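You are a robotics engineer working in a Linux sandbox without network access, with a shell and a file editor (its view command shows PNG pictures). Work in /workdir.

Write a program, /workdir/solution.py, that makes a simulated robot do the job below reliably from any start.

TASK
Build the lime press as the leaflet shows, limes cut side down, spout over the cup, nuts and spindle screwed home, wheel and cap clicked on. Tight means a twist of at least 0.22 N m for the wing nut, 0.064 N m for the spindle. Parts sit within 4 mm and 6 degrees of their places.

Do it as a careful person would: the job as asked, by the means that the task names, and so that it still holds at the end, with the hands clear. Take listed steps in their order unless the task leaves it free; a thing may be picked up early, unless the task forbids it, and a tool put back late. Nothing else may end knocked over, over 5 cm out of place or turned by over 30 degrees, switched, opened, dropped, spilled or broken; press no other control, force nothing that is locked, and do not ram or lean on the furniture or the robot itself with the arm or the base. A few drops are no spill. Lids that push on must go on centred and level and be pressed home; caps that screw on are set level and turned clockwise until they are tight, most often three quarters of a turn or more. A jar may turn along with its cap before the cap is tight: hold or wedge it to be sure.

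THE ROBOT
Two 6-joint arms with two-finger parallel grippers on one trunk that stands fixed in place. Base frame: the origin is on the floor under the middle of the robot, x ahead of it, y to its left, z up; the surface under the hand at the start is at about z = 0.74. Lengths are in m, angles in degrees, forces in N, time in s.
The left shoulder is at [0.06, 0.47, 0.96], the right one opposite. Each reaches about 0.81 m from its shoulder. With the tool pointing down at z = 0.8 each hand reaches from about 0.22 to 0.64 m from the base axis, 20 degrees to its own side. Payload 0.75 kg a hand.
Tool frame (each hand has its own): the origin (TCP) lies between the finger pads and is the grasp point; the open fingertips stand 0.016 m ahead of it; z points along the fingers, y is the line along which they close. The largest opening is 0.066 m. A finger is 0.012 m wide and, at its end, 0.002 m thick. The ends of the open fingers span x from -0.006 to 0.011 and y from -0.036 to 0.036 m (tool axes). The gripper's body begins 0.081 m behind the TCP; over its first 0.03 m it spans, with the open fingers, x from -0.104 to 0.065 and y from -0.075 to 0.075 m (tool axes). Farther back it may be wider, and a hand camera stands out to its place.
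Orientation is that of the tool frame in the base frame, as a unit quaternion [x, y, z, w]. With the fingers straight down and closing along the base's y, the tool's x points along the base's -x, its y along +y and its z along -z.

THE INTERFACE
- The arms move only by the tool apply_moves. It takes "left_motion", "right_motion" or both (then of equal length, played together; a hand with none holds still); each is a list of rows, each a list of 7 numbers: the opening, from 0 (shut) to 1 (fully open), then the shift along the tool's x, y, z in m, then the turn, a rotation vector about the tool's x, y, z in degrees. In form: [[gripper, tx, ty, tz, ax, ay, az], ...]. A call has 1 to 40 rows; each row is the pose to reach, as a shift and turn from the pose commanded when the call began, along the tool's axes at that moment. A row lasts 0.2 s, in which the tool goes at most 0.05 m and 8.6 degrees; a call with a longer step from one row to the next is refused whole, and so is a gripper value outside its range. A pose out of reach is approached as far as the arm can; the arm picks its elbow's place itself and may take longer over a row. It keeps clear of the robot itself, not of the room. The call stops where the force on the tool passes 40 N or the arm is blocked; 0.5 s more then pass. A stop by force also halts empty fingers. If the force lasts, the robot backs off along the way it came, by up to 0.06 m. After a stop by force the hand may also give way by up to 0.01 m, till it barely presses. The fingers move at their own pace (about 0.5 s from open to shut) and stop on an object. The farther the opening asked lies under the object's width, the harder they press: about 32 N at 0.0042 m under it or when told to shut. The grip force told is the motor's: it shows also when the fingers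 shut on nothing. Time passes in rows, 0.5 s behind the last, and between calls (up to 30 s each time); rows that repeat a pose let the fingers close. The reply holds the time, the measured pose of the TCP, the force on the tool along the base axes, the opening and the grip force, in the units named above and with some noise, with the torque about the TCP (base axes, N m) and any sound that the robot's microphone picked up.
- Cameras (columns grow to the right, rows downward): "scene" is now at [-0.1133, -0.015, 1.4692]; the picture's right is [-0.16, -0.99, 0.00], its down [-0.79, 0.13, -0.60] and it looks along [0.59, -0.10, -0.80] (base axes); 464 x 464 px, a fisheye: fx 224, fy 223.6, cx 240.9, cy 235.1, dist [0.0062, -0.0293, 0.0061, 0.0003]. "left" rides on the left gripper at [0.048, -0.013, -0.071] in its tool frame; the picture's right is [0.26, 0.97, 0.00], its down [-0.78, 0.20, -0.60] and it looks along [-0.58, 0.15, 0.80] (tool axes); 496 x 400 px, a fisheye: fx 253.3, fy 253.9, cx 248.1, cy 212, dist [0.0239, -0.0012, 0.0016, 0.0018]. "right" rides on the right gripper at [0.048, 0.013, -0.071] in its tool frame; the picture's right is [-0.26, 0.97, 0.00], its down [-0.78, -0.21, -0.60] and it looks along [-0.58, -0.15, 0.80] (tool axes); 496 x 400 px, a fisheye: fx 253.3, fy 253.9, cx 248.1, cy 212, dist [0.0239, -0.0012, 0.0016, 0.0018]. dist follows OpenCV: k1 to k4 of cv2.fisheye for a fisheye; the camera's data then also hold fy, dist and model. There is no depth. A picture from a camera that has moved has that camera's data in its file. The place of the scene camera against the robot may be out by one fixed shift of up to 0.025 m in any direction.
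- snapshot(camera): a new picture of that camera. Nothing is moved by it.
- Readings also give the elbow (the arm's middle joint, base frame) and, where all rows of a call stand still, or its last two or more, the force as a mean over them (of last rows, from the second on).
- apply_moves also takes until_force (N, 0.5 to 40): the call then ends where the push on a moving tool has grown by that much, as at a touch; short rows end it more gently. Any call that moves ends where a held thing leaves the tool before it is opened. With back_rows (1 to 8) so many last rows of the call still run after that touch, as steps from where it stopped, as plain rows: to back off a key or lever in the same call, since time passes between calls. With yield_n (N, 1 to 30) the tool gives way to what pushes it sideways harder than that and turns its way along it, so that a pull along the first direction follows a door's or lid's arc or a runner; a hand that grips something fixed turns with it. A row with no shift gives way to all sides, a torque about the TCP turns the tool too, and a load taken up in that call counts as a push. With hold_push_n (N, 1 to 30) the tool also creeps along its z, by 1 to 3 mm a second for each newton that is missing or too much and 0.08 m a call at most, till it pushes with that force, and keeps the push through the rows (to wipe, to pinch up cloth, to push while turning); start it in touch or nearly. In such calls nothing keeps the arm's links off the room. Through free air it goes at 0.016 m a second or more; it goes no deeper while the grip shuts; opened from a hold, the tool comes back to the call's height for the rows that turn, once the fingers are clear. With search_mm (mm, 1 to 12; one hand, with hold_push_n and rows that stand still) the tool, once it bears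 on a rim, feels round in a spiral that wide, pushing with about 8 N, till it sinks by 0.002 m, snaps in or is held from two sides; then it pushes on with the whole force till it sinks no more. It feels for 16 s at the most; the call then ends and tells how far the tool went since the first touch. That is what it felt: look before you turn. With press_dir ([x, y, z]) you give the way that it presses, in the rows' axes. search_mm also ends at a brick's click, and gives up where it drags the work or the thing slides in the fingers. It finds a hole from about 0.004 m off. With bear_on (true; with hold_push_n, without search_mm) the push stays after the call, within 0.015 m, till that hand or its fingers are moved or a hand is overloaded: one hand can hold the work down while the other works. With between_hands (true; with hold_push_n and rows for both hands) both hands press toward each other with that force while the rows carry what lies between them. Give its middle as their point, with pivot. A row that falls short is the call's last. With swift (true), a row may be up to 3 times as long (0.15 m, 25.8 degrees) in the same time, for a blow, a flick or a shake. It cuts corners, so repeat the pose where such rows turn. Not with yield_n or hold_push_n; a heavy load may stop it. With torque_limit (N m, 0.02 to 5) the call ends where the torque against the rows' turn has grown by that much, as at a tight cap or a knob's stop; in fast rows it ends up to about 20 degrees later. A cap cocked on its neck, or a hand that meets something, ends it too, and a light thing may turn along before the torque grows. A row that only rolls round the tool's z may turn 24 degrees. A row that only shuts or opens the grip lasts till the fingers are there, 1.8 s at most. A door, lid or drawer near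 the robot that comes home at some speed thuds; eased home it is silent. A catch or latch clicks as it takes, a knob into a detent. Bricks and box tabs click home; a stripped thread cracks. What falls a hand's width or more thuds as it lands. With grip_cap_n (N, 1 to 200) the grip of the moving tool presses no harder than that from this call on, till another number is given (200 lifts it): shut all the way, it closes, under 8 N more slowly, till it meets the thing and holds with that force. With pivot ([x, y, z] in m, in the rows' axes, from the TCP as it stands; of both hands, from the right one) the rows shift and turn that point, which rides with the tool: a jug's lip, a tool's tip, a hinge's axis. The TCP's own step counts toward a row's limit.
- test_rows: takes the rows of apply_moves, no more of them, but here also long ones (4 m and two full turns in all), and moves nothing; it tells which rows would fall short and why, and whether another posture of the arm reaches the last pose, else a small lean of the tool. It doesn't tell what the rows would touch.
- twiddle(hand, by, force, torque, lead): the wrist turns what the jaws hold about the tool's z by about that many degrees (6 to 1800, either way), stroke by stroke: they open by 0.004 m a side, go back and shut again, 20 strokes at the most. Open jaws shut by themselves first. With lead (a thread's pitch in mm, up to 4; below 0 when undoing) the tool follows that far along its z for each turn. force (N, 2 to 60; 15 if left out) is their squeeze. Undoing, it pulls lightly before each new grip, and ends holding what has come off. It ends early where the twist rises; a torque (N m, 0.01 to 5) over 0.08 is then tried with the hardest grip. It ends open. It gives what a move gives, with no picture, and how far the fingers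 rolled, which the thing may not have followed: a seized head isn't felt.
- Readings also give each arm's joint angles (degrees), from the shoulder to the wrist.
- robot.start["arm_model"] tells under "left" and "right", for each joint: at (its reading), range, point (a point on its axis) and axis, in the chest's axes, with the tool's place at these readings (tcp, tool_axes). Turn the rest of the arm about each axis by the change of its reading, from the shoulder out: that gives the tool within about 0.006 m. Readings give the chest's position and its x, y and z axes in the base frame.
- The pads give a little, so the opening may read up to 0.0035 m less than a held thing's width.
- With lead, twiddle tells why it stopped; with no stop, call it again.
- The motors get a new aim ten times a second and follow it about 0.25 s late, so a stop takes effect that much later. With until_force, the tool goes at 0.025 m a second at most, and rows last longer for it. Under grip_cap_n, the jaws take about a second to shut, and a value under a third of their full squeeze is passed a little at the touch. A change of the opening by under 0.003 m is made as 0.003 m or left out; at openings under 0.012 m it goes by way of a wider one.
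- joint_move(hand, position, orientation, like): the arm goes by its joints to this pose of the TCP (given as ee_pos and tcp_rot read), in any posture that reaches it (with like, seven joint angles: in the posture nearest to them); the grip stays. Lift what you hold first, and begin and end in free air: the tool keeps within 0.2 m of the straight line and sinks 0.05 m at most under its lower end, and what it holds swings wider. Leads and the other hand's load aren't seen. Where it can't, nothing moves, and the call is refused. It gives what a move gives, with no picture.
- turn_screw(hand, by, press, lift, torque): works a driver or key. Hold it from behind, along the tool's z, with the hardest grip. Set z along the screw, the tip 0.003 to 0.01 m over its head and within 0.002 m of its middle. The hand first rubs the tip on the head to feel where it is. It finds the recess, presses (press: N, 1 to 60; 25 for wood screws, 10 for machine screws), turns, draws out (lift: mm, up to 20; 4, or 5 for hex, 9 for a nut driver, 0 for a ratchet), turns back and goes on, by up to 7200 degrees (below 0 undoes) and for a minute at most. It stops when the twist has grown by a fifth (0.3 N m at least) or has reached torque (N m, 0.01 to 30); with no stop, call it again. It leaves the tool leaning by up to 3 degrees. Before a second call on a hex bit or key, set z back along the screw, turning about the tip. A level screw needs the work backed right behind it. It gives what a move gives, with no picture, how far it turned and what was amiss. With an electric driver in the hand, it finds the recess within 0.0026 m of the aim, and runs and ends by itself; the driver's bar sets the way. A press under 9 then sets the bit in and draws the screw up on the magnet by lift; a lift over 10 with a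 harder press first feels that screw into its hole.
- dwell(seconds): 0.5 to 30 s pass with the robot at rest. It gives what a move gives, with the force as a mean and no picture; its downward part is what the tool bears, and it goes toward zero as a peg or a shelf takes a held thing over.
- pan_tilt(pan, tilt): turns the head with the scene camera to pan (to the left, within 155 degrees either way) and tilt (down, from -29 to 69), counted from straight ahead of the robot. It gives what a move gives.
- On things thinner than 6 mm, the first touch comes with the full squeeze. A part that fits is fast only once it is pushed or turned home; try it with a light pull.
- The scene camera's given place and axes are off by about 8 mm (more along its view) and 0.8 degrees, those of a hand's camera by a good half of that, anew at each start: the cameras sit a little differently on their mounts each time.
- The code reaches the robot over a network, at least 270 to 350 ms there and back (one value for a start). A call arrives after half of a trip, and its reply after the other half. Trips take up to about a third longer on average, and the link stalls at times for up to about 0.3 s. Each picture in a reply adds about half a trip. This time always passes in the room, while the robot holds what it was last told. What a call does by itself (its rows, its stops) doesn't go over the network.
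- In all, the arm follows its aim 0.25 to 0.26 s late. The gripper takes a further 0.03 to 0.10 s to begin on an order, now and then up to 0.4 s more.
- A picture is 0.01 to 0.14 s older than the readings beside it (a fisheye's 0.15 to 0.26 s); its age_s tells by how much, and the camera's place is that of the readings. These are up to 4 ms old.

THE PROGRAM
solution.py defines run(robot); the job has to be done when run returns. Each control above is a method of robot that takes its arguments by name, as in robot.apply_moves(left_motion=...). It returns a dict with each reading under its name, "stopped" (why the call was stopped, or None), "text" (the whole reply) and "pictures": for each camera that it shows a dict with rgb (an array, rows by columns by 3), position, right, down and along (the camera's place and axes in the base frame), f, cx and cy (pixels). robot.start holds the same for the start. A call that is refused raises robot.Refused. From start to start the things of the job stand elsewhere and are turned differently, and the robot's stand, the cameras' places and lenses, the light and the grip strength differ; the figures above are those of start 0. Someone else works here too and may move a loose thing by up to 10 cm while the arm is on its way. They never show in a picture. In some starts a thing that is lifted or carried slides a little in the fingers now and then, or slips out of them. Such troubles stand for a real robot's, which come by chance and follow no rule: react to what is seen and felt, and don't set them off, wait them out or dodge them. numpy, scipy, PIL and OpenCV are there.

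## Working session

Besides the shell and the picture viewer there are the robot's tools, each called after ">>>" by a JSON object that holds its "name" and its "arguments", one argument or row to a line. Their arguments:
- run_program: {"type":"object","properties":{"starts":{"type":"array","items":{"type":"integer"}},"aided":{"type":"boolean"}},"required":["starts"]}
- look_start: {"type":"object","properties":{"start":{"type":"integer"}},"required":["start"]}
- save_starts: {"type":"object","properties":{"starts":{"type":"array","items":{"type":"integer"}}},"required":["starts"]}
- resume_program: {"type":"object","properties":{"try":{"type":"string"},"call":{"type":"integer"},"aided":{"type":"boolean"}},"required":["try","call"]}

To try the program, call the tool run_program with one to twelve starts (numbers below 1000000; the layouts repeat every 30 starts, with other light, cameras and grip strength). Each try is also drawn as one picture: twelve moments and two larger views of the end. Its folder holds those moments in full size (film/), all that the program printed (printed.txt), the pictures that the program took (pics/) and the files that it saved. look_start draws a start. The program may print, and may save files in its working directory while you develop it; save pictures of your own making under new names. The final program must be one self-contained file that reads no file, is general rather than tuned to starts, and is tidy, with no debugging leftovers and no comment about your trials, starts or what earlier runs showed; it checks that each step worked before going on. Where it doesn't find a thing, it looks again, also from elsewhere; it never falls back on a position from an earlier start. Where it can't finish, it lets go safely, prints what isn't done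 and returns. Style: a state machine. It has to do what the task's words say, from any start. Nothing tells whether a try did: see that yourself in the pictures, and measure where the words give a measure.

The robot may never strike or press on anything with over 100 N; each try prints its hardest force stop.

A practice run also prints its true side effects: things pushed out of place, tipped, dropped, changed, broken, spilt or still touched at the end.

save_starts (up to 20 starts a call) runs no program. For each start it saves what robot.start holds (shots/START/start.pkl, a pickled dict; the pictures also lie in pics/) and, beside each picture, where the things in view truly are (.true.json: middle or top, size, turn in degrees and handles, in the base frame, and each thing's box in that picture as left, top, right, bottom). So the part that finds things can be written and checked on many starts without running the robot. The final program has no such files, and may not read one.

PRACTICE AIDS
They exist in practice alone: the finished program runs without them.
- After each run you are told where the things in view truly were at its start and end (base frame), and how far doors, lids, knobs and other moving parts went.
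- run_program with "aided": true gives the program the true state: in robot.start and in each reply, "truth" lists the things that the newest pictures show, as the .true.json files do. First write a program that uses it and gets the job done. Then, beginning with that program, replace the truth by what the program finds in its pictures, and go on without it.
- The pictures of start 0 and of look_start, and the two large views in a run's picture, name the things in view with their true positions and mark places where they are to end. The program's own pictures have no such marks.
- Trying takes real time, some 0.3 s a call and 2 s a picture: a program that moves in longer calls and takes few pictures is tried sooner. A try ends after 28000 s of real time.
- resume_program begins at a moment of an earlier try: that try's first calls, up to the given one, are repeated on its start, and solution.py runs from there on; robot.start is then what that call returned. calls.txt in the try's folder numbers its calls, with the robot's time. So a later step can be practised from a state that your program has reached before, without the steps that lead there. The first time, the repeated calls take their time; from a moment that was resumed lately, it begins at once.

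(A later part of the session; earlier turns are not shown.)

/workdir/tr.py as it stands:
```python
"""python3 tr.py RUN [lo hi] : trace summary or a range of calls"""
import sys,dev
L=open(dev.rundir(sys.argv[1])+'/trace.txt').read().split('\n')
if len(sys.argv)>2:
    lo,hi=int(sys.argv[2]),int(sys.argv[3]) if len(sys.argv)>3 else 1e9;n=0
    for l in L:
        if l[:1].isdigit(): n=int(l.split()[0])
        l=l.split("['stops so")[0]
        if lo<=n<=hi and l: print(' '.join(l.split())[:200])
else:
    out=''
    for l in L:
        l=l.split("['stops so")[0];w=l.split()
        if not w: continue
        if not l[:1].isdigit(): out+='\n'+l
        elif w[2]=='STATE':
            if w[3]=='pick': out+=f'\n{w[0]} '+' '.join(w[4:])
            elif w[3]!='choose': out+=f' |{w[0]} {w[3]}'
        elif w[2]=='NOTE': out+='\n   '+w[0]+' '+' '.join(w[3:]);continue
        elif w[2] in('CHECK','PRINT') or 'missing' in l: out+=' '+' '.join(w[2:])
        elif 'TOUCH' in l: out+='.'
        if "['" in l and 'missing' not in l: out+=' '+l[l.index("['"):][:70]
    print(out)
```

```bash
cd /workdir && cat src/80_job.py
```

```text
# ---------------------------------------------------------------- the job, as a state machine

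SURVEY = [(0.30, 0.40, 0.96, 0, 0, 0), (0.45, 0.43, 0.87, 35, 0, -20), (0.54, 0.40, 0.96, 0, 12, 0),
          (0.42, 0.36, 0.90, -95, 0, 0), (0.47, 0.24, 1.0, -15, 8, 0), (0.36, 0.27, 0.99, -30, -15, 20),
          (0.30, 0.12, 1.0, -20, 0, 0), (0.36, 0.04, 1.02, -50, 25, 0)]
EVERYTHING = [name for name in KINDS for _ in range(COUNTS.get(name, 1))]
AROUND = np.array([(1, 0, 0), (0, 1, 0), (-0.6, 0, 0), (0, -1, 0)]) * 0.13
HOPS = np.array([(0, 0), (0, 0), (1, 0), (-1, 0), (0, 1), (0, -1), (2, 0), (-2, 0),
                 (1, 1), (-1, -1), (1, -1), (-1, 1)]) * 0.9 * MM
MOST_TROUBLES, MOST_TRIES, MOST_NUDGES = 30, 5, 4


class Job(Cell):
    """Each state does one step, checks it and returns the next state."""

    def __init__(self, robot):
        super().__init__(robot)
        self.views, self.leads, self.transfer, self.way = [], [], None, None
        self.lost, self.rejected, self.pan_in_doubt, self.sure = None, None, False, SURE
        self.troubles, self.nudges, self.tries, self.mishaps, self.doubts = 0, 0, Counter(), Counter(), []

    def run(self):
        state = self.survey
        while state:
            state = self.step(state)

    def step(self, state):
        try:
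            return state()
        except (Failed, self.robot.Refused, ValueError, IndexError) as trouble:
            print(f"{state.__name__}: {trouble}")
            self.troubles, self.pan_in_doubt = self.troubles + 1, bool(self.transfer and self.transfer.seat)
            if isinstance(trouble, Lost) and not trouble.thing.seat:
                self.forget(trouble.thing)
            if self.transfer:
                self.mishaps[self.transfer.arm, self.transfer.grasp] += 1
            excess = self.troubles - MOST_TROUBLES
            return self.recover if excess < 4 else self.abandon if excess == 4 else self.report

    def recover(self):
        """Gets the hands clear after trouble and puts down what is still held."""
        for arm in self.arms:
            if arm.grip == 0 and not self.held:
                arm.set_opening(arm.opening + 2 * TIGHT_GAP)
            if arm.tool[2, 3] < TABLE + 0.26:
                self.lift(arm, 0.03)
        if not self.held:
            return self.choose
        terrain = self.terrain()
        staging = staging_frames(self.held, self.arms, terrain.maps[0] > 0, self.area)
        self.transfer = plan_put_down(self.transfer, terrain, staging)
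        return self.put_down

    def abandon(self):
        """Lowers what is still held until it bears on something and lets go of it there."""
        if self.held:
            self.bear_down(self.transfer.arm, 0.35, step=8 * MM)
            self.let_go(self.transfer.arm, TIGHT_GAP, 0.05)
        return self.finish

    def forget(self, thing):
        """Notes where to look for a thing that is gone: at its place, around there, and all over the table."""
        self.things.remove(thing)
        self.lost, self.rejected, self.sure = thing, None, SURE
        spot = thing.middle - max(self.terrain().gaps(thing.middle), 0) * Z
        self.leads = [[spot, spot], np.array([*spot[:2], TABLE]) + AROUND, self.all_over()]

    def all_over(self):
        (x0, y0), (_, y1) = self.area
        return [np.array([x, y, TABLE]) for y in np.linspace(y0 + 0.05, y1 - 0.1, 6) for x in (x0 + 0.07, x0 + 0.28)]

    def search(self):
        """Takes new pictures of the next places where missing things may be; each time a fainter fit will do."""
        self.views, self.sure = [], max(self.sure - 0.025, DOUBTFUL + 0.01)
        for spot in self.leads.pop(0):
            self.views += self.look_at(spot, 0.22, 1, [view.frame[:3, 2] for view in self.views[-1:]])
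        return self.locate

    def missing(self):
        names = list(EVERYTHING)
        for thing in self.things:
            names.remove(thing.name)
        return names

    def survey(self):
        """Looks the table over with both hand cameras and calibrates the arms by these pictures."""
        for arm in self.arms:
            arm.jump(arm.solve(parking(arm)))
        self.views = []
        for arm in self.arms:
            for x, y, z, yaw, lean, roll in SURVEY:
                if z > 0.98 > arm.tool[2, 3]:
                    self.go(arm, shifted(arm.tool, 0.08 * Z), 0.02, rest=0)
                axes = pointing_down(yaw * arm.sign * DEG, lean * DEG, roll * arm.sign * DEG)
                self.go(arm, pose((x, y * arm.sign, z), axes), 0.03, rest=3)
                self.views.append(arm.look())
            self.go(arm, parking(arm), 0.03)
        calibrate(self.arms, self.views)
        self.area[0, 0] = table_edge(self.views)
        return self.locate

    def locate(self):
        """Finds what is missing in the latest views and takes a close look at what is doubtful."""
        area = np.array([[self.area[0, 0] - 0.03, WORK_AREA[0, 1]], WORK_AREA[1]])
        if self.lost and self.views:
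            self.find_again(self.lost)
        found = find(self.missing(), self.views, self.things, area) if self.views else []
        first = not self.things
        self.things += found
        if first and found:
            sideways = np.concatenate([thing.points[:, 1] for thing in found])
            self.area = np.array([[self.area[0, 0], sideways.min()], [0.76, sideways.max() + 0.17]])
            self.leads = [self.all_over()]
        for thing in found:
            if thing.score < 0.3 and thing.name not in (*FIXTURES, "base") and self.inspect(thing) < self.sure:
                self.things.remove(thing)
        for thing in self.things:
            if thing.seat and "base" in [thing.name for thing in found]:
                thing.frame = thing.seat.on(self.base)
        return self.choose

    def find_again(self, thing):
        """Looks for a lost thing where it was last and in its seat."""
        self.lost, seat = None, self.next_seat()
        rivals = [thing]
        if seat and seat.name == thing.name and self.named("base"):
            rivals.append(Thing(thing.name, seat.on(self.base)))
        scores = [(explore if thing.kind.small else judge)(rival, self.views, self.things) for rival in rivals]
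        if max(scores) > self.sure:
            self.things.append(rivals[np.argmax(scores)])

    def next_seat(self):
        return next((seat for seat in SEATS if not any(thing.seat is seat for thing in self.things)), None)

    def choose(self):
        """Decides on the next step."""
        self.transfer = None
        if self.pan_in_doubt and not any(bar.seat for bar in self.named("crossbar")):
            for pan in self.named("pan"):
                pan.seat = None
        seat, self.pan_in_doubt = self.next_seat(), False
        if seat is None or self.troubles > MOST_TROUBLES or self.tries[seat] >= MOST_TRIES:
            return self.finish
        for thing in self.named(seat.name) if self.named("base") else []:
            if not thing.seat and (state := self.finish_seating(thing, seat)):
                return state
        if self.leads and set(self.missing()) - set(FIXTURES):
            return self.search
        loose = [thing for thing in self.named(seat.name) if not thing.seat]
        if not loose or not self.named("base"):
            self.tries[seat] += 2
            self.leads = [self.all_over()]
            return self.search
        if self.nudges and seat.name in ("sleeve", "spindle"):
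            return self.centre
        if seat is SEATS[0] and not np.isfinite(base_awkwardness(self.base.frame, self.arms[0])):
            if self.way is None:
                self.way = plan_drag(self.base, self.things, self.arms, self.area)
            in_the_way = [thing for thing in self.things
                          if thing.name not in (*FIXTURES, "base") and swept(self.way, thing.points).any()]
            if not in_the_way:
                return self.drag
            return self.plan(in_the_way[0], next(seat for seat in SEATS if seat.name == in_the_way[0].name), False)
        return self.plan(min(loose, key=lambda thing: length(seat.offset(thing, self.base))), seat, True)

    def finish_seating(self, thing, seat):
        """The state that goes on with a thing that is already about in its seat, if there is one."""
        offset = seat.offset(thing, self.base)
        if length(offset[:2]) > 5 or thing.frame[2, 2] < 0.96:
            return None
        if thing.name in THREADS and offset[2] < seat.entry:
            state = self.regrip
        elif abs(offset[2]) < 4 and thing is not self.rejected:
            state = self.check
        elif abs(offset[2]) < 3 and thing.name == "pan":
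            state = self.turn_pan
        else:
            return None
        self.tries[seat] += state != self.check
        self.transfer = Transfer(self.arms[0], thing, seat)
        return state

    def plan(self, thing, seat, at_once):
        if thing.name == "pan":
            self.sight_spout(thing)
        settle(thing, self.things)
        terrain = self.terrain(thing)
        taken = (terrain.maps[0] > 0) | (not at_once and swept_cells(self.way))
        staging = staging_frames(thing, self.arms, taken, self.area)
        self.transfer = plan_transfer(thing, seat, self.base, self.arms, terrain, staging, self.mishaps, at_once)
        return self.pick

    def drag(self):
        """Slides the base by its two rods to where the left arm reaches all of it from above."""
        way, self.way, base = self.way, None, self.base
        _, holds = rod_holds(way, self.arms, self.terrain(base))
        if holds is None:
            raise Failed("the rods can't be reached")
        tools = []
        for arm, hold in zip(self.arms, holds):
            arm.grip = 0.5
            self.travel(arm, shifted(base.frame @ hold, 0.05 * Z), alone=arm is self.arms[0])
            self.track_press([arm.look()], freedom(8, 3, 0.7, 2))
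            tools.append(base.frame @ hold)
        for arm, tool in zip(self.arms, tools):
            self.ease(arm, tool, (8, 0), 1.5 * MM)
            arm.set_opening(0)
        stopped = any(abs(arm.opening - 7.6 * MM) > 3 * MM for arm in self.arms)
        steps = slide(way[0], way[-1], 30) @ inverse(way[0])
        steps = np.array([steps[0]] * 4 + [*steps] + [steps[-1]] * 3)
        steps[1:-1, 2, 3] += np.minimum(0.005 * np.minimum(np.arange(1, 36), np.arange(35, 0, -1) * 2), 0.018)
        stopped = stopped or move_both(self.arms, [steps @ tool for tool in tools])
        if not stopped:
            base.frame = way[-1]
        for arm in self.arms:
            arm.set_opening(0.03)
        for arm in self.arms:
            self.go(arm, shifted(arm.tool, 0.05 * Z))
        self.track_press([self.arms[0].look()], freedom(20, 3, 0.7, 8))
        self.park(self.arms[1])
        return self.choose

    def pick(self):
        self.grip()
        self.lift(self.transfer.arm, 0.025, 0.008)
        return self.insert if self.transfer.seat else self.put_down

    def approach(self, shift=np.zeros(3)):
        """Looks at the thing from two places and sets the open fingers about it; gives the hand's pose."""
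        arm, thing, grasp = self.transfer.arm, self.transfer.thing, self.transfer.grasp
        hold, planned = self.transfer.start_turn @ grasp.tool, thing.frame
        tool = planned @ hold
        over = (thing.points[:, 2].max() - carry(tool, FINGER_END * MM * Z)[2] + 0.01) * Z
        terrain, q = self.terrain(thing), arm.solve(tool)[None]
        gap = max(np.linspace(TIGHT_GAP, FINGER_GAP, 4), key=lambda gap: min(
            gap, (terrain.room(arm, q, hand_points(opening_for(grasp, gap)))[0] + 2) * MM))
        spin, aloft, fits = (0.3, 0.08, 1) if thing.name == "pan" else (8, 0, 2)
        spreads = [freedom(8, 2, 0.5, spin), freedom(8, 4, 8, spin)][:fits]
        arm.grip, arm.snapped = 1.0, False
        self.travel(arm, self.beside(arm, shifted(tool, over), 0.015, aloft))
        views = [arm.look()]
        if refit(thing, views, self.things, *spreads, upright=True) < SEEN:
            thing.frame = planned
        arm.grip = opening_for(grasp, gap) / FULL_OPENING
        self.go(arm, shifted(tool, over + (thing.frame - planned)[:3, 3] * [1, 1, 0]), rest=3, level_first=True)
        views.append(arm.look())
        spreads = [freedom(3, 2.5, 0.5, spin), freedom(4, 4, 6, spin)][:fits]
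        if refit(thing, views, self.things, *spreads, upright=True) < SEEN:
            thing.frame = planned
            raise Lost(thing)
        tool = shifted(thing.frame @ hold, shift)
        self.ease(arm, tool, [over[2] / MM - 4], max(gap - 2.5 * MM - length(shift), 1 * MM), 0.004)
        self.ease(arm, tool, [4], 1.3 * MM, 0.004)
        self.touch(arm, tool)
        return tool

    def grip(self):
        arm, thing, grasp = self.transfer.arm, self.transfer.thing, self.transfer.grasp
        self.approach()
        before = arm.tool
        arm.set_opening(0)
        if not grasp.holds(arm, 7 * MM if thing.name == "lime" else 4 * MM):
            raise Failed(f"the {thing.name} isn't gripped")
        self.in_hand = inverse(before) @ thing.frame @ self.transfer.start_turn
        self.in_hand[1, 3] -= carry(self.in_hand, carry(grasp.tool, (PAD_MIDDLE * MM, 0, 0.01)))[1]
        self.held, self.gripped, self.rejected, thing.seat = thing, self.in_hand, None, None

    def let_go(self, arm, gap, rise):
        """Opens the fingers a little and draws the hand straight up."""
        thing, self.held = self.held, None
        thing.frame = arm.tool @ self.in_hand
        arm.set_opening(min(max(arm.opening, self.transfer.grasp.width) + 2 * gap, FULL_OPENING))
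        self.go(arm, shifted(arm.tool, rise * Z), 0.01, rest=3)

    def put_down(self):
        """Sets the held thing on a free place of the table."""
        arm, thing, goal = self.transfer.arm, self.held, self.transfer.goal
        self.travel(arm, shifted(goal @ inverse(self.in_hand), 0.025 * Z))
        self.look_past_held(arm)
        tool = goal @ inverse(self.in_hand)
        self.ease(arm, tool, [6], 3 * MM, 0.005)
        self.touch(arm, shifted(tool, -1.5 * MM * Z))
        self.let_go(arm, TIGHT_GAP, 0.04)
        thing.frame = goal
        if refit(thing, [arm.look()], self.things, freedom(5, 2, 4, 10)) < SEEN:
            raise Lost(thing)
        return self.choose

    def aim_at_seat(self, views, spread):
        """The frame that the held thing is to get, by fresh fits of the press and of the part it goes into."""
        seat = self.transfer.seat
        self.track_press(views, spread)
        goal = seat.on(self.base) @ self.transfer.end_turn
        for guide in self.named(seat.guide):
            home, top = guide.seat.on(self.base), guide.kind.corners[:, 2].max() * Z
            start = guide.frame = pose(carry(guide.frame, top), swung(guide.frame[:3, :3], home[:3, 2])) @ pose(-top)
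            if refit(guide, views, self.besides(self.held), freedom(1.5, 0.7, 0.3, 0.3)) < SURE:
                guide.frame = start
            goal[:2, 3] += (carry(guide.frame, top) - carry(home, top))[:2]
        return goal

    def insert(self):
        """Brings the held thing over its seat, lines it up by sight and lowers it in."""
        arm, thing, seat = self.transfer.arm, self.held, self.transfer.seat

        def tool(height, shift=np.zeros(3)):
            return goal @ pose(height * MM * Z) @ inverse(self.in_hand) @ pose(shift)

        self.tries[seat] += 1
        goal = seat.on(self.base) @ self.transfer.end_turn
        self.travel(arm, self.beside(arm, tool(seat.entry + 10), 0.018))
        views = [self.look_past_held(arm)]
        goal = self.aim_at_seat(views, freedom(8, 4, 0.7, 2))
        probe = max(seat.release, seat.entry - 5)
        for count, hop in enumerate(HOPS):
            shift = np.array([*hop, 0])
            self.go(arm, tool(seat.entry + 9), 0.008, rest=3, level_first=count == 0)
            views = [views[0], self.look_past_held(arm)]
            goal = self.aim_at_seat(views, freedom(1.5, 1.5, 0.4, 0.5))
            self.ease(arm, tool(seat.entry, shift), (5.5, 2.5), seat.play * 0.55 * MM)
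            home = tool(seat.release - 1, shift)
            self.touch(arm, tool(probe - 1, shift))
            if self.height_over(goal, arm) < (seat.entry + probe) / 2 * MM or arm.snapped:
                break
        else:
            raise Failed(f"the {thing.name} doesn't go in")
        if thing.name in THREADS:
            self.bear_down(arm, probe * MM)
            askew = self.in_hand @ GRASPS[thing.name][0].tool
            in_line = length(askew[:3, 3]) < 3.5 * MM and angle_between(askew[:3, 2], Z) < 6 * DEG
            return self.screw if in_line else self.regrip
        if probe > seat.release:
            self.touch(arm, home, 0.005)
        if thing.name in PUSH_FITS:
            return self.click
        self.let_go(arm, RELEASE_GAP if thing.name == "lime" else TIGHT_GAP, (seat.entry - seat.release + 25) * MM)
        return self.check

    def height_over(self, goal, arm):
        """How high the held thing is over a frame, counting what it has given way in the fingers on the way down."""
        thing, was, score = self.held, self.in_hand, self.held.score
        self.look_past_held(arm)
        if thing.score < min(0.55 * score, SEEN):
            raise Failed(f"the {thing.name} has shifted in the fingers")
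        feet = thing.kind.corners[thing.kind.corners[:, 2] < 1.5 * MM]
        before, after = inverse(goal) @ arm.tool @ np.array([was, self.in_hand])
        return before[2, 3] + max((carry(after, feet) - carry(before, feet))[:, 2].max() - 1 * MM, 0)

    def turn_pan(self):
        """Takes the seated pan by its spout and swings that over the cup."""
        arm, pan, seat = self.transfer.arm, self.transfer.thing, self.transfer.seat
        costs, _ = grasp_costs(arm, "spout", slide(pan.frame, seat.on(self.base), 3), self.terrain(pan))
        self.transfer.grasp = GRASPS["spout"][costs.max(0).argmin()]
        self.grip()
        tools = slide(pan.frame, pose(pan.frame[:3, 3], self.base.frame[:3, :3]), 15) @ inverse(self.in_hand)
        self.move(arm, arm.solve(tools), rest=2, free=False)
        self.let_go(arm, TIGHT_GAP, 0.05)
        return self.check

    def centre(self):
        """Looks whether the ring or the plate, which lie loose, has crept off the press's axis."""
        arm, self.nudges = self.arms[0], self.nudges - 1
        views = self.look_at(carry(self.base.frame, 0.12 * Z), 0.16)
        self.track_press(views, freedom(3, 2, 0.5, 1))
        for name, hold in NUDGES.items():
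            thing = self.named(name)[0]
            before = thing.frame
            if refit(thing, views, self.things, freedom(4, 1, 0.5, 0.3), upright=True) < SURE:
                thing.frame = before
            way = (thing.seat.on(self.base) - thing.frame)[:3, 3] * [1, 1, 0]
            costs, turns = grasp_costs(arm, hold, thing.frame[None], self.terrain(thing), FINGER_GAP, along=unit(way))
            best = costs[0].argmin()
            if length(way) > 1.6 * MM and np.isfinite(costs[0, best]):
                self.transfer = Transfer(arm, thing, thing.seat, GRASPS[hold][best], symmetries(hold)[turns[0, best]])
                return self.nudge
        self.nudges = 0
        return self.choose

    def nudge(self):
        """Pushes a loose part onto the axis by closing the fingers, without a squeeze, where it should be."""
        arm, thing, seat, grasp = self.transfer.arm, self.transfer.thing, self.transfer.seat, self.transfer.grasp
        tool = self.approach((seat.on(self.base) - thing.frame)[:3, 3] * [1, 1, 0])
        self.ease(arm, tool, [0], 0.7 * MM)
        for gap in (0.5 * MM, FINGER_GAP):
            arm.set_opening(opening_for(grasp, gap))
        self.lift(arm, 0.025)
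        thing.frame[:2, 3] = seat.on(self.base)[:2, 3]
        return self.choose

    def click(self):
        """Pushes the held wheel or cap onto the spindle's pin until it snaps on."""
        arm, thing, seat = self.transfer.arm, self.held, self.transfer.seat
        self.bear_down(arm, 5 * MM, PUSH_FITS[thing.name], 3 * MM)
        arm.relax()
        if not arm.snapped:
            thing.frame = seat.on(self.base) @ pose(2 * MM * Z)
            score = refit(thing, [arm.look()], self.things, freedom(2, 4, 3, 1))
            if score < SURE or seat.offset(thing, self.base)[2] > 5:
                raise Failed(f"the {thing.name} doesn't go on")
            self.in_hand = inverse(arm.tool) @ thing.frame
        self.let_go(arm, TIGHT_GAP, 0.035)
        return self.check if arm.snapped else self.press

    def press(self):
        """Presses with the fingertips on a wheel or cap that the grip was too weak to push home."""
        arm, thing = self.transfer.arm, self.transfer.thing
        refit(thing, [arm.look()], self.things, freedom(2, 4, 2, 1))
        top = np.array([*thing.middle[:2], thing.points[:, 2].max()])
        tool = pose(top, swung(arm.tool[:3, :3], -Z)) @ pose(np.array([-PAD_MIDDLE, 0, -FINGER_END]) * MM)
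        arm.set_opening(13 * MM if thing.name == "wheel" else 0)
        self.ease(arm, tool, (14, 3), 0.7 * MM)
        self.bear_down(arm, 0.012, 34, 3 * MM)
        arm.relax()
        self.go(arm, shifted(arm.tool, 0.025 * Z))
        return self.check

    def regrip(self):
        """Takes hold, along its axis, of a part that stands in its thread."""
        arm, thing, seat = self.transfer.arm, self.transfer.thing, self.transfer.seat
        if self.held:
            self.let_go(arm, FINGER_GAP, 0.045)
        grasp, turns = GRASPS[thing.name][0], symmetries(thing.name)
        thing.frame[:3, :3] = swung(thing.frame[:3, :3], Z)
        rolls = arm.solve(thing.frame @ turns @ grasp.tool)[:, 5]
        self.transfer = Transfer(arm, thing, seat, grasp, turns[np.abs(rolls + 80 * DEG).argmin()])
        self.grip()
        return self.screw

    def screw(self):
        """Turns a nut or the spindle down its thread, stroke by stroke, until the twist tells that it is tight."""
        arm, thing, grasp = self.transfer.arm, self.transfer.thing, self.transfer.grasp
        thread, self.held, twists = THREADS[thing.name], None, 0
        for count in range(thread.strokes):
            resisted = self.stroke(max(thread.sweep / 2 - arm.wanted[5], 0), 14 * DEG, thread.tight)
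            if not grasp.holds(arm, 4 * MM):
                raise Failed(f"the {thing.name} isn't gripped")
            arm.grip = thread.opening / FULL_OPENING
            arm.roll(-np.pi * (arm.wanted[5] > 60 * DEG) if resisted else -thread.sweep, 23 * DEG)
            if resisted or count % 3 == 0:
                self.follow_thread(arm, thing, grasp)
            if resisted and self.stroke(70 * DEG, 2 * DEG, 1.5 * thread.tight):
                twists += 1
                if grasp.holds(arm, 1.4 * MM * twists):
                    arm.set_opening(thread.opening)
                    self.lift(arm, 0.03, rest=3)
                    return self.check
        raise Failed(f"the {thing.name} doesn't get tight")

    def stroke(self, angle, step, torque):
        """Shuts the fingers and turns a threaded part; tells whether the twist has grown by a torque."""
        arm, thing = self.transfer.arm, self.transfer.thing
        lead, start, arm.grip = THREADS[thing.name].pitch / (2 * np.pi), arm.motor[5], 0
        stopped = arm.roll(angle, step, lead * angle, torque_limit=torque)
        turned = arm.motor[5] - start
        thing.frame = thing.frame @ pose(-lead * turned * Z, turn(Z, -turned))
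        return bool(stopped)

    def follow_thread(self, arm, thing, grasp):
        """Looks how far a threaded part has got and sets the open fingers about it anew."""
        self.regain_aim(arm)
        views = [arm.look()]
        self.track_press(views, freedom(2, 1.5, 0.4, 0.5))
        thing.frame[:2, 3] = self.transfer.seat.on(self.base)[:2, 3]
        if refit(thing, views, self.things, freedom(1, 2, 0.5, 8), freedom(1, 3, 0.5, 30), upright=True) < SEEN:
            raise Failed(f"the {thing.name} isn't on its thread")
        tools = thing.frame @ symmetries(thing.name) @ grasp.tool
        tool = tools[(tools[:, :3, 0] @ arm.tool[:3, 0]).argmax()]
        for _ in range(3):
            self.go(arm, pose(tool[:3, 3], swung(tool[:3, :3], -Z)), 0.002, rest=1)
            if length((arm.tool - tool)[:3, 3]) < 1.6 * MM:
                break
        arm.relax()

    def check(self):
        """Looks whether the thing sits in its seat."""
        arm, thing, seat = self.transfer.arm, self.transfer.thing, self.transfer.seat
        if thing.name == "pan":
            views = self.sight_spout(thing)
        elif self.transfer.grasp is None:
            views = self.look_at(thing.middle, 0.16)
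        else:
            arm.set_opening(FULL_OPENING)
            views = [arm.look()]
            self.travel(arm, self.beside(arm, arm.tool, 0.005))
            views.append(arm.look())
        self.track_press(views, freedom(3, 2, 0.5, 1))
        goal = seat.on(self.base) @ self.transfer.end_turn
        if thing.name in THREADS:
            goal[:3, :3] = swung(thing.frame[:3, :3], goal[:3, 2])
        spreads = freedom(2, 1.2, 0.7, 1), freedom(5, 1.2 if thing.name == "lime" else 6, 6, 3)
        start = thing.frame = thing.frame if thing.name == "pan" else goal
        if refit(thing, views, self.things, *spreads, upright=True) < SEEN:
            thing.frame = start
            if refit(thing, self.look_at(thing.middle, 0.16), self.things, *spreads, upright=True) < SEEN:
                raise Lost(thing)
        off = inverse(goal) @ thing.frame
        miss = length(off[:3, 3] * ([0.8, 0.8, 0] if thing.name == "lime" else 1)) / (3 * MM)
        miss = max(miss, length(rotation_vector(off[:3, :3]) * [1, 1, thing.name != "nut"]) / (4 * DEG))
        if thing.name in PUSH_FITS:
            miss = 0 if arm.snapped else max(miss, 1)
        if miss < 1 or miss < 2 and self.tries[seat] > 2:
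            thing.seat, self.pan_in_doubt = seat, thing.name in ("sieve", "plate")
            self.nudges = MOST_NUDGES if thing.name in ("plate", "nut") else self.nudges
            self.doubts += [f"the {thing.name} may not be quite home"] * bool(miss >= 1)
        else:
            self.rejected = thing
        return self.choose

    def finish(self):
        for arm in self.arms:
            self.park(arm)
        return self.report

    def report(self):
        undone = [seat.name for seat in SEATS if not any(thing.seat is seat for thing in self.things)]
        print(*([f"not done: {', '.join(undone)}"] if undone else ["the press is built"]), *self.doubts, sep="; ")


def run(robot):
    Job(robot).run()
```

>>> {"name": "run_program", "arguments": {
  "starts": [59]
}}

```text
start 59: the program ran to its end; ended at 2686 s after 1129 calls; force stops 0; side effects: sp lime broken; picture: runs/036_start59/film.png
truly, at the start (base frame, m): screw press base middle [0.447, 0.102, 0.837], turned -90.0 degrees; juice cup middle [0.269, 0.055, 0.76], turned -59.0 degrees; pip strainer middle [0.273, 0.208, 0.751], turned -49.0 degrees; juice pan middle [0.486, 0.357, 0.754], turned -10.0 degrees; slotted press ring middle [0.609, 0.605, 0.765], turned -4.0 degrees; brass sieve middle [0.337, 0.591, 0.752], turned -89.0 degrees; lime half middle [0.546, -0.402, 0.753], turned -140.0 degrees; lime half middle [0.217, -0.282, 0.753], turned 72.0 degrees; lime half middle [0.258, -0.407, 0.753], turned -167.0 degrees; press plate middle [0.305, 0.345, 0.759], turned -58.0 degrees; crossbar middle [0.431, -0.238, 0.75], turned 89.0 degrees; brass sleeve middle [0.621, -0.182, 0.765], turned 44.0 degrees; washer middle [0.497, -0.22, 0.757], turned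 -90.0 degrees; brass sleeve middle [0.614, -0.221, 0.748], turned -88.0 degrees; washer middle [0.497, -0.26, 0.757], turned -90.0 degrees; wing nut middle [0.299, -0.212, 0.756], turned 52.0 degrees
truly, at the end (base frame, m): screw press base middle [0.426, 0.203, 0.837], turned -124.0 degrees; juice cup middle [0.369, 0.241, 0.774], turned -33.0 degrees; pip strainer middle [0.37, 0.242, 0.794], turned -33.0 degrees; juice pan middle [0.449, 0.187, 0.82], turned -125.0 degrees; slotted press ring middle [0.461, 0.179, 0.841], turned -68.0 degrees; brass sieve middle [0.462, 0.179, 0.828], turned 162.0 degrees; lime half middle [0.46, 0.151, 0.833], turned -82.0 degrees; press plate middle [0.462, 0.178, 0.865], turned -63.0 degrees; crossbar middle [0.461, 0.18, 0.912], turned 56.0 degrees; brass sleeve middle [0.408, 0.101, 0.877], turned 78.0 degrees; wing nut middle [0.408, 0.102, 0.932], turned -133.0 degrees; hand wheel middle [0.461, 0.18, 0.958], turned 96.0 degrees; end cap middle [0.593, 0.044, 0.749], turned 171.0 degrees; leaflet middle [0.753, 0.128, 0.873], turned -81.0 degrees; small lime board middle [0.333, -0.262, 0.744], turned -83.0 degrees; parts board middle [0.525, -0.201, 0.757], turned -90.0 degrees
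insert: the left arm can't reach
put_down: the left arm has no free way
put_down: the nut isn't where it should be
put_down: the nut has slipped out of the fingers
choose: the cap can't be brought to its place as it seems to lie
choose: the cap can't be brought to its place as it seems to lie
choose: the cap can't be brought to its place as it seems to lie
choose: the cap can't be brought to its place as it seems to lie
choose: the cap can't be brought to its place as it seems to lie
choose: the cap can't be brought to its place as it seems to lie
choose: the cap can't be brought to its place as it seems to lie
choose: the cap can't be brought to its place as it seems to lie
choose: the cap can't be brought to its place as it seems to lie
clock 2685.3 calls 1129 cpu 220 real 2238
```

```bash
cd /workdir && python3 tr.py 036 | cut -c1-330 | tail -60
```

```text
 |0 survey |38 locate [('board', 0.33), ('pan', 0.3)] missing []
47 left pan stage w3 lean0. |56 put_down. |63 drag
80 left cup seat w50 lean0. |89 insert. |99 check CHECK cup [ 0.5 -0.3 0.8] [-0.2 -0.8 -0. ] True
103 left strainer seat w55 lean0. |112 insert.. |123 check CHECK strainer [-0. -0.2 -0.1] [-0. 0.1 -0. ] True
131 left pan seat w3 lean0. |140 insert.. |152 check CHECK pan [-0.5 0.1 0.1] [-0.1 -0.3 -0.6] True
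156 left ring seat w4 lean0. |166 insert.. |177 check CHECK ring [-1.2 0.3 -0. ] [-0.2 -0.1 -0. ] True
181 left sieve seat w11 lean0. |190 insert.. |201 check CHECK sieve [ 0.8 0.8 -0.7] [ 0. 0.3 -0. ] True |205 check CHECK pan [-1. 0.1 0.5] [-0.2 -0.1 -0.6] True
209 right lime stage w44 lean12. |219 put_down.
226 left lime seat w44 lean25. |236 insert.. |247 check CHECK lime [ 0.6 0.2 -0.2] [ 0.1 0.1 -0. ] True
251 right lime stage w44 lean0. |261 put_down.
268 left lime seat w44 lean25. |278 insert.. |291 check CHECK lime [ 0.2 1.4 -0.1] [-0.1 0.1 -0. ] True
295 right lime stage w44 lean12. |305 put_down.
312 left lime seat w44 lean25. |323 insert.. |334 check CHECK lime [0.8 0.1 0.9] [ 0.2 0. -0. ] True
338 left plate seat w23 lean0. |347 insert.. |358 check CHECK plate [ 2. -0.1 0.8] [-0. -0.1 0. ] True |362 check CHECK pan [-0.8 0.2 0.5] [-0.2 -0.2 -0.7] True |366 centre |370 nudge. |381 centre
386 right sleeve stage w18 lean20. |396 put_down.
403 left sleeve seat w18 lean0. |413 insert.. |424 check CHECK sleeve [0. 0. 0.1] [-0. -0.2 -0. ] True
428 right sleeve stage w18 lean110. |439 put_down.
446 right sleeve stage w18 lean50. |455 put_down.
462 left sleeve seat w18 lean0. |472 insert.. |484 check CHECK sleeve [ 0.6 -0.4 -0. ] [-0.1 -0. 0. ] True
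488 right crossbar stage w30 lean0. |498 put_down.
505 left crossbar seat w30 lean0. |515 insert.. |530 check CHECK crossbar [ 0.5 -0.6 0.6] [-0.7 -0.2 0.4] True
534 right washer stage w21 lean0. |544 put_down.
551 left washer seat w21 lean0. |561 insert.. PRINT insert: the left arm can't reach |577 recover |578 put_down PRINT put_down: the left arm has no free way |578 recover |579 put_down.
586 left washer seat w21 lean10. |595 insert.. |606 check CHECK washer [0.4 0.2 0.4] [0.1 0.1 0. ] True
610 right washer stage w21 lean0. |620 put_down.
627 left washer seat w21 lean10. |640 insert.. |654 check CHECK washer [ 0. -0.1 -0.1] [-0.1 0.1 -0. ] True
658 right nut stage w39 lean40. |668 put_down.
675 left nut seat w17 lean0. |685 insert... |696 screw |742 check CHECK nut [-0.2 -0.1 -0.1] [ 0.2 0.2 -52.6] True
747 right nut stage w11 lean90. |757 put_down. PRINT put_down: the nut isn't where it should be |764 recover |765 search |769 locate [('board', 0.33)] missing []
769 right nut stage w11 lean90. |778 put_down.
785 right nut stage w39 lean40. |794 put_down ['stopped in row 9 (right hand): the held thing left the tool; the com PRINT put_down: the nut has slipped out of the fingers |795 recover |797 search |802 locate [('board', 0.33)] missing []
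802 right nut stage w39 lean0. |811 put_down.
818 left nut seat w17 lean0. |829 insert.... |843 screw |893 check CHECK nut [-0.4 -0.5 0.4] [ -2.1 1.8 -36.5] True |898 centre |902 nudge. |913 centre
917 right spindle stage w28 lean90. |929 put_down.
936 left spindle seat w28 lean40. |947 insert....... |961 regrip. |971 screw |997 check CHECK spindle [-0.4 -0.2 0.1] [ -0.1 0.2 171.2] True
1002 right wheel stage w56 lean0. |1014 put_down.
1021 left wheel seat w56 lean0. |1031 insert.. |1041 click......... |1054 press........ ['heard: snap'] |1070 check CHECK wheel [ 0.1 -0.2 0.3] [0.2 0. 0. ] True PRINT choose: the cap can't be brought to its place as it seems to lie |1074 recover |1074 search |1080 locate [('board', 0.33)] missing [] PRINT choose: the cap can't 
```

View /workdir/runs/036_start59/film.png

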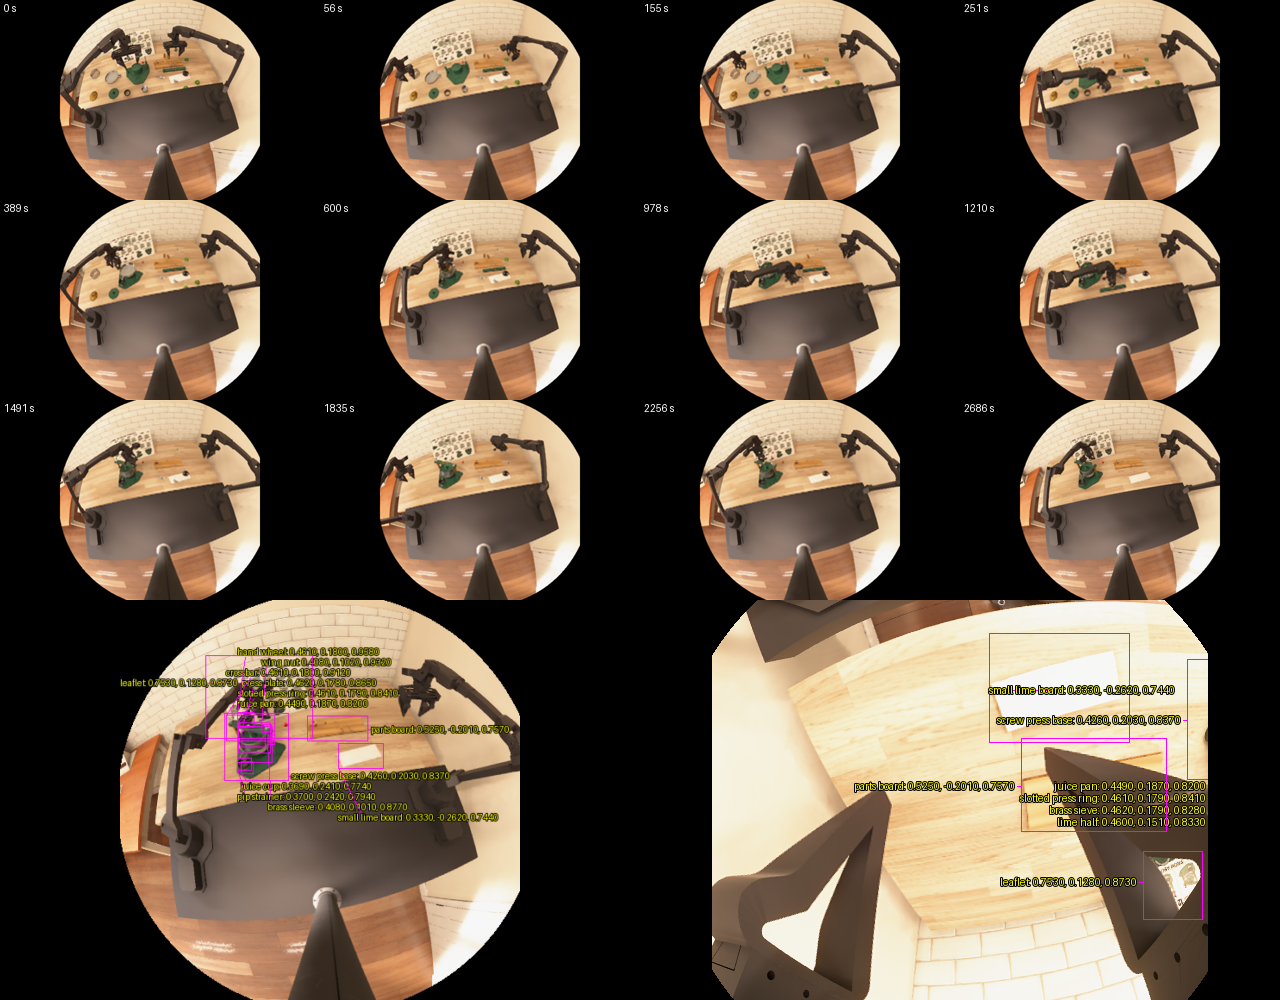

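```bash
cd /workdir && grep -n -i "heard" runs/036_start59/trace.txt | cut -c1-220; python3 tr.py 036 209 336 | grep -E "open|TOUCH|STATE|CHECK|HELD" | cut -c1-170
```

```text
1289:1068 2453s/2098    l 3 TOUCH [466.  175.6 962.7] err [ -0.5  -0.  -19.9] [ 0.2 -2.   0. ] F [-0.9  1.  25.8] op13.3  ['heard: snap']
209 507s/382 CHECK pan [-1. 0.1 0.5] [-0.2 -0.1 -0.6] True
209 507s/382 STATE choose
209 507s/383 STATE pick right lime stage w44 lean12
217 530s/394 r 2 TOUCH [ 216.8 -282. 759.4] err [-1. 0.5 0.1] [-0.1 -0.3 0. ] F [ 0.2 -1.1 2.7] op57.7
218 532s/396 r open 0.0 -> 39.2 sq31 moved [ 1.1 -0.7 0.1]
219 534s/397 STATE put_down right lime stage w44 lean12
221 539s/404 fit HELD lime [221] 0.31 [-0.4 -0.3 -0.6] [ 0. -0. -0.] 0.1s
223 544s/408 r 4 TOUCH [272.2 -47.8 758.4] err [-0.4 -0.1 -0.5] [ 0. -0. 0.1] F [-0.2 -0.2 4.8] op39.2
224 546s/409 r open 51.0 -> 51.4 sq0 moved [ 0.3 -0.5 0. ]
226 549s/412 STATE choose
226 549s/412 STATE pick left lime seat w44 lean25
234 573s/426 l 3 TOUCH [278.2 -42.6 755.5] err [ 1.1 -1.3 -1.5] [ 0.3 0.1 -0. ] F [0. 0.4 3.3] op58.1
235 575s/427 l open 0.0 -> 40.0 sq33 moved [-0.2 0.1 0.4]
236 576s/429 STATE insert left lime seat w44 lean25
238 584s/436 fit HELD lime [238] 0.36 [-0.2 0.7 -0.1] [-0. -0. -0.] 0.1s
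240 588s/441 fit HELD lime [240] 0.36 [ 0.2 0.1 -0.3] [-0. 0. -0.] 0.1s
243 594s/445 l 5 TOUCH [446.5 188.2 840.5] err [ 0.1 -0.2 0.5] [-0.1 0.2 0. ] F [-3.5 1.9 1.4] op40.0
244 594s/446 fit HELD lime [244] 0.41 [-1. 0.6 -1.1] [-0. -0. -0.] 0.1s
245 596s/447 l 1 TOUCH [446.5 188.2 839.5] err [ 0.3 -0.1 0.6] [-0.1 0.2 0. ] F [ 3.1 -2.4 0.6] op40.0
246 598s/449 l open 48.0 -> 48.1 sq0 moved [0.2 0.1 0.1]
247 600s/450 STATE check left lime seat w44 lean25
248 602s/452 l open 66.0 -> 65.9 sq0 moved [ 0.4 0.2 -0.4]
251 606s/455 CHECK lime [ 0.6 0.2 -0.2] [ 0.1 0.1 -0. ] True
251 606s/455 STATE choose
251 606s/456 STATE pick right lime stage w44 lean0
259 627s/468 r 2 TOUCH [ 548.3 -403.5 759.8] err [ 1.1 -0.3 -0. ] [0. 0.4 0. ] F [-1.7 -1.1 3.1] op58.1
260 629s/469 r open 0.0 -> 37.7 sq29 moved [-0.9 0.3 0.8]
261 630s/471 STATE put_down right lime stage w44 lean0
263 637s/479 fit HELD lime [263] 0.29 [-3.8 -0. 3. ] [ 0. 0. -0.] 0.1s
265 642s/483 r 5 TOUCH [271.3 -50.1 761.6] err [-0. -0.9 0.5] [0.3 0.1 0.3] F [ 1. -0.2 3.2] op37.7
266 643s/484 r open 51.0 -> 50.7 sq0 moved [-0.2 0.8 0.6]
268 646s/486 STATE choose
268 646s/487 STATE pick left lime seat w44 lean25
276 670s/501 l 3 TOUCH [271.8 -49.6 760.2] err [-0.6 0.7 -0. ] [-0.1 -0.1 -0.1] F [-2.6 5.5 3.4] op58.1
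277 672s/502 l open 0.0 -> 37.0 sq31 moved [-0.9 0.7 0.4]
278 673s/504 STATE insert left lime seat w44 lean25
280 680s/511 fit HELD lime [280] 0.29 [-2.5 0.4 4.5] [ 0. 0. -0.] 0.1s
282 684s/515 fit HELD lime [282] 0.23 [0.8 0.4 0.1] [-0. -0. 0.] 0.1s
287 694s/527 l 6 TOUCH [461.7 151.6 845.7] err [-2.7 0.3 -0.8] [-0.1 -0.1 0.1] F [0.7 0.7 7.1] op36.6
288 694s/528 fit HELD lime [288] 0.35 [-3.4 1.4 3.6] [ 0. 0. -0.] 0.1s
289 696s/530 l 1 TOUCH [461.7 151.6 844.7] err [-2.8 0.5 -0.7] [-0.1 -0.2 0.1] F [ 2.3 -0.5 7.3] op36.6
290 698s/533 l open 48.0 -> 47.4 sq0 moved [-0.1 -0.2 -0. ]
291 700s/534 STATE check left lime seat w44 lean25
292 702s/535 l open 66.0 -> 65.5 sq0 moved [-0.3 0.1 -0.3]
295 706s/539 CHECK lime [ 0.2 1.4 -0.1] [-0.1 0.1 -0. ] True
295 706s/539 STATE choose
295 706s/539 STATE pick right lime stage w44 lean12
303 727s/551 r 2 TOUCH [ 261.7 -405.4 757.4] err [0. 0. 0.1] [-0.1 -0.1 0.1] F [-2.7 -1.5 3.7] op57.7
304 729s/552 r open 0.0 -> 40.3 sq32 moved [-0.5 -0.1 0.4]
305 730s/554 STATE put_down right lime stage w44 lean12
307 736s/560 fit HELD lime [307] 0.32 [-1.1 -0.6 1.3] [0. 0. 0.] 0.1s
309 741s/564 r 5 TOUCH [274.5 -44.4 759. ] err [-1.2 0.1 -1.1] [-0.1 -0. -0. ] F [-3.8 -8. 2.5] op40.3
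310 742s/566 r open 51.0 -> 51.1 sq0 moved [-1.5 0.4 0.4]
312 745s/568 STATE choose
312 745s/568 STATE pick left lime seat w44 lean25
321 770s/582 l 2 TOUCH [273. -46.1 759.9] err [ 0. 0.7 -0.9] [-0.1 0.1 0.1] F [-2.7 6.4 2.4] op57.3
322 772s/583 l open 0.0 -> 38.9 sq32 moved [-0.1 -0. 0.6]
323 773s/585 STATE insert left lime seat w44 lean25
325 782s/594 fit HELD lime [325] 0.35 [-0.5 -0.3 -0. ] [ 0. -0. -0.] 0.1s
327 786s/599 fit HELD lime [327] 0.33 [-0.1 -0.6 0.2] [ 0. -0. -0.] 0.1s
330 792s/604 l 4 TOUCH [488.4 187.9 843. ] err [-0.1 0.2 0.6] [-0.2 0.1 0. ] F [ 0.6 -0.6 3.1] op38.9
331 792s/605 fit HELD lime [331] 0.36 [-1.3 0.1 -0.3] [ 0. -0. -0.] 0.1s
332 794s/607 l 1 TOUCH [488.4 187.9 842. ] err [-0.2 0.2 0. ] [-0.2 0.2 -0. ] F [ 0. -0.5 2.3] op38.9
333 795s/609 l open 48.0 -> 47.7 sq0 moved [ 1.4 -0.1 1.6]
334 797s/610 STATE check left lime seat w44 lean25
335 800s/611 l open 66.0 -> 65.9 sq0 moved [ 0. -0.1 -0.3]
```

```bash
cd /workdir && cat src/55_grasps.py; ls runs/036_start59 | head -20
```

```text
# ---------------------------------------------------------------- grasps and seats

PAD_MIDDLE, FINGER_END = 3.2, 16
SLIGHT = (0, -10, 10, -20, 20, -30, 30, -40, 40, 50)
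SIDEWAYS = tuple(sign * lean for lean in (50, 70, 90, 110, 130, 140) for sign in (-1, 1))
ALL_ROUND = (0, -15, 15, -30, 30, -40, 40, -60, 60, *SIDEWAYS)


@dataclass(eq=False)
class Grasp:
    """The tool's pose in a part's frame, the width between the pads, the cost of using the grasp at all and the
    cost of seating the part with it."""
    tool: np.ndarray
    width: float
    cost: float
    seating: float

    def holds(self, arm, within):
        """Whether an arm's shut fingers stand about as far apart as they should."""
        return abs(arm.opening + 1.5 * MM - self.width) < within and arm.opening > 0.5 * MM


def pinches(at, width, depth, leans, seating=30, yaws=(0,), cost=0.0, roll=0, pad=PAD_MIDDLE):
    """Grasps about a point of a part (mm), the fingertips a depth beyond it; the part can be seated with those
    that lean no more than the given angle."""
    return [Grasp(pose(axes=turn(Z, yaw * DEG))
                  @ pose(np.array(at) * MM, turn(Y, roll * DEG) @ turn(Z, np.sign(roll) * np.pi / 2)
                         @ pointing_down(0, lean * DEG))
                  @ pose(np.array([-pad, 0, depth - FINGER_END]) * MM),
                  width * MM, cost, (lean / 25) ** 2 if abs(lean) <= seating else np.inf)
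            for lean in leans for yaw in yaws]


def wall_pinches(radius, height, width, depth, yaws):
    return [grasp for side in (1, -1) for grasp in pinches(
        (0, side * radius, height), width, depth, SLIGHT, yaws=[yaw - side * 90 for yaw in yaws])]


def end_pinches(height, depth, leans, over_axis=0.0):
    """Grasps of a lying part by its two end faces."""
    flip = pose((PAD_MIDDLE * MM, 0, 0), turn(Z, np.pi)) @ pose((-PAD_MIDDLE * MM, 0, 0))
    grasps = pinches((over_axis, 0, height / 2), height, depth, leans, -1, cost=1 + over_axis / 2, roll=90)
    return grasps + [Grasp(grasp.tool @ flip, grasp.width, grasp.cost, np.inf) for grasp in grasps]


def skew_pinches(at, width, depth, skew):
    """Grasps of a lying part that are turned to either side of square."""
    frames = [pose(np.array(at) * [1, side, 1] * MM, turn(X, side * skew * DEG)) for side in (1, -1)]
    square = pinches((0, 0, 0), width, depth, (40, 55, 125, 140, -40, -55, -125, -140))
    return [Grasp(frame @ grasp.tool, width * MM, 3, np.inf) for frame in frames for grasp in square]


GRASPS = {
    "cup": pinches((0, 0, 32), 50.5, 6, ALL_ROUND),
    "strainer": pinches((0, 0, 18), 55, 5.5, SLIGHT),
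    "pan": wall_pinches(74.5, 22, 2.7, 8, range(40, 321, 20)),
    "ring": wall_pinches(57.5, 41, 3.5, 10, [0]),
    "sieve": pinches((0, 0, 16), 11, 8, SLIGHT),
    "lime": pinches((0, 0, 7), 44, 3, (0, -12, 12, -25, 25, -38, 38, 50)),
    "plate": pinches((0, 0, 27), 23, 9, SLIGHT),
    "sleeve": (pinches((0, 0, 39), 17.8, 8, SLIGHT, 10) + pinches((0, 0, 36), 17.8, 4, ALL_ROUND[5:], -1)
               + pinches((0, 0, 14), 17.8, 4, SIDEWAYS, -1) + end_pinches(50, 6, (0, -20, 20, -40, 40, -50, 50))),
    "crossbar": pinches((0, 0, 9), 30, 6, SLIGHT, 10, [90]),
    "washer": pinches((0, 0, 1.5), 21.2, 1.5, SLIGHT[:7], 10),
    "nut": (pinches((0, 0, 6.5), 16.9, 4.5, SLIGHT[:7], 0, [90], pad=1) + pinches((0, 0, 16), 39, 4, ALL_ROUND, -1)
            + skew_pinches((0, 0.85, 12.5), 38, 5.5, 20) + end_pinches(11.3, 5, (0, -20, 20))
            + end_pinches(11.3, 3, (-35, 35, -50, 50), 5.5)),
    "spindle": (pinches((0, 0, 55), 28, 4, [0], pad=1) + pinches((0, 0, 53.5), 28, 10, ALL_ROUND[3:], 50)
                + pinches((0, 0, 76), 9.2, 5, SIDEWAYS, -1, cost=1.5)
                + pinches((0, 0, 30), 13.8, 5, SIDEWAYS, -1, cost=1)
                + pinches((0, 0, 12), 13.8, 4, SIDEWAYS, -1, cost=2)),
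    "wheel": pinches((0, 0, 8), 55.8, 5, SLIGHT, 10),
    "cap": pinches((0, 0, 9), 18, 5, ALL_ROUND, 10),
}


def is_free(grasp, kind):
    """Whether nothing of a part but the place that is gripped comes against the fingers."""
    x, y, z = carry(inverse(grasp.tool), kind.points).T / MM
    back = FINGER_END - z
    beside = (back > 0) & (x > -1.3 - 0.38 * back) & (x < 9 + 0.27 * back) & (np.abs(y) < grasp.width / MM / 2 + 25)
    return (np.abs(y) - 0.1 * back)[beside].max() < grasp.width / MM / 2 + 1.2


GRASPS = {name: [grasp for grasp in grasps if is_free(grasp, KINDS[name])] for name, grasps in GRASPS.items()}
GRASPS["spout"] = pinches((92, 0, 19), 27.4, 5, SLIGHT, yaws=(0, 180))
GRASPS["rim"] = wall_pinches(57.5, 46, 3.5, 4, [0])
NUDGES = {"ring": "rim", "plate": "plate"}


def symmetries(name):
    """The turns of a part's frame that leave the part as it is."""
    count = {"base": 1, "pan": 1, "spout": 1, "crossbar": 2, "nut": 2}.get(name, 24)
    return pose(axes=turn(Z, np.arange(count) * 2 * np.pi / count))


@dataclass(eq=False)
class Seat:
    """Where a part belongs (mm, in the base's frame), how far above that it begins to go in, its play there, how
    far above its place it is let go, and the part that it goes into, if that isn't the base."""
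    name: str
    place: tuple
    entry: float
    play: float
    release: float = 0
    guide: str = None

    def on(self, base):
        return base.frame @ pose(np.array(self.place) * MM)

    def offset(self, thing, base):
        """Where a thing is, in mm from its place."""
        return (inverse(self.on(base)) @ thing.frame)[:3, 3] / MM


@dataclass
class Thread:
    """The pitch of a threaded part, the twist that it is tightened to, the turn of a stroke, the most strokes that it
    can take, and how wide the fingers open to go back."""
    pitch: float
    tight: float
    sweep: float
    strokes: int
    opening: float


THREADS = {"nut": Thread(1.25 * MM, 0.22, 180 * DEG, 22, 50 * MM),
           "spindle": Thread(4 * MM, 0.11, 280 * DEG, 12, 42 * MM)}
PUSH_FITS = {"wheel": 30, "cap": 19}
POSTS = (-POST_SPAN, POST_SPAN)
SEATS = [Seat("cup", (CUP_AHEAD, 0, 15), 4, 1.5), Seat("strainer", (CUP_AHEAD, 0, 44), 11, 2, guide="cup"),
         Seat("pan", (0, 0, 66), 6, 1.2), Seat("ring", (0, 0, 76), 7, 1.6, guide="pan"),
         Seat("sieve", (0, 0, 76), 50, 1.8, guide="ring"),
         *[Seat("lime", turn(Z, yaw * DEG) @ (30, 0, 80), 8, 2, 2, "ring") for yaw in (0, 120, 240)],
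         Seat("plate", (0, 0, 105.6), 20.4, 1.8, guide="ring"),
         *[Seat("sleeve", (0, y, 112), 83, 0.8) for y in POSTS], Seat("crossbar", (0, 0, 162), 33, 0.9),
         *[Seat("washer", (0, y, 178), 17, 0.8, 2) for y in POSTS],
         *[Seat("nut", (0, y, 181), 14, 0.8, 10) for y in POSTS],
         Seat("spindle", (0, 0, 148.3), 33.7, 1.2, 28, "crossbar"),
         Seat("wheel", (0, 0, 209.8), 26.5, 0.8, guide="crossbar"), Seat("cap", (0, 0, 227.3), 9.3, 0.8, guide="wheel")]
calls.txt
ck_1002.pkl
ck_1014.pkl
ck_1021.pkl
ck_103.pkl
ck_1031.pkl
ck_1041.pkl
ck_1054.pkl
ck_1070.pkl
ck_1074.pkl
ck_1080.pkl
ck_1081.pkl
ck_1087.pkl
ck_1088.pkl
ck_1094.pkl
ck_1095.pkl
ck_1101.pkl
ck_1102.pkl
ck_1108.pkl
ck_1109.pkl
```

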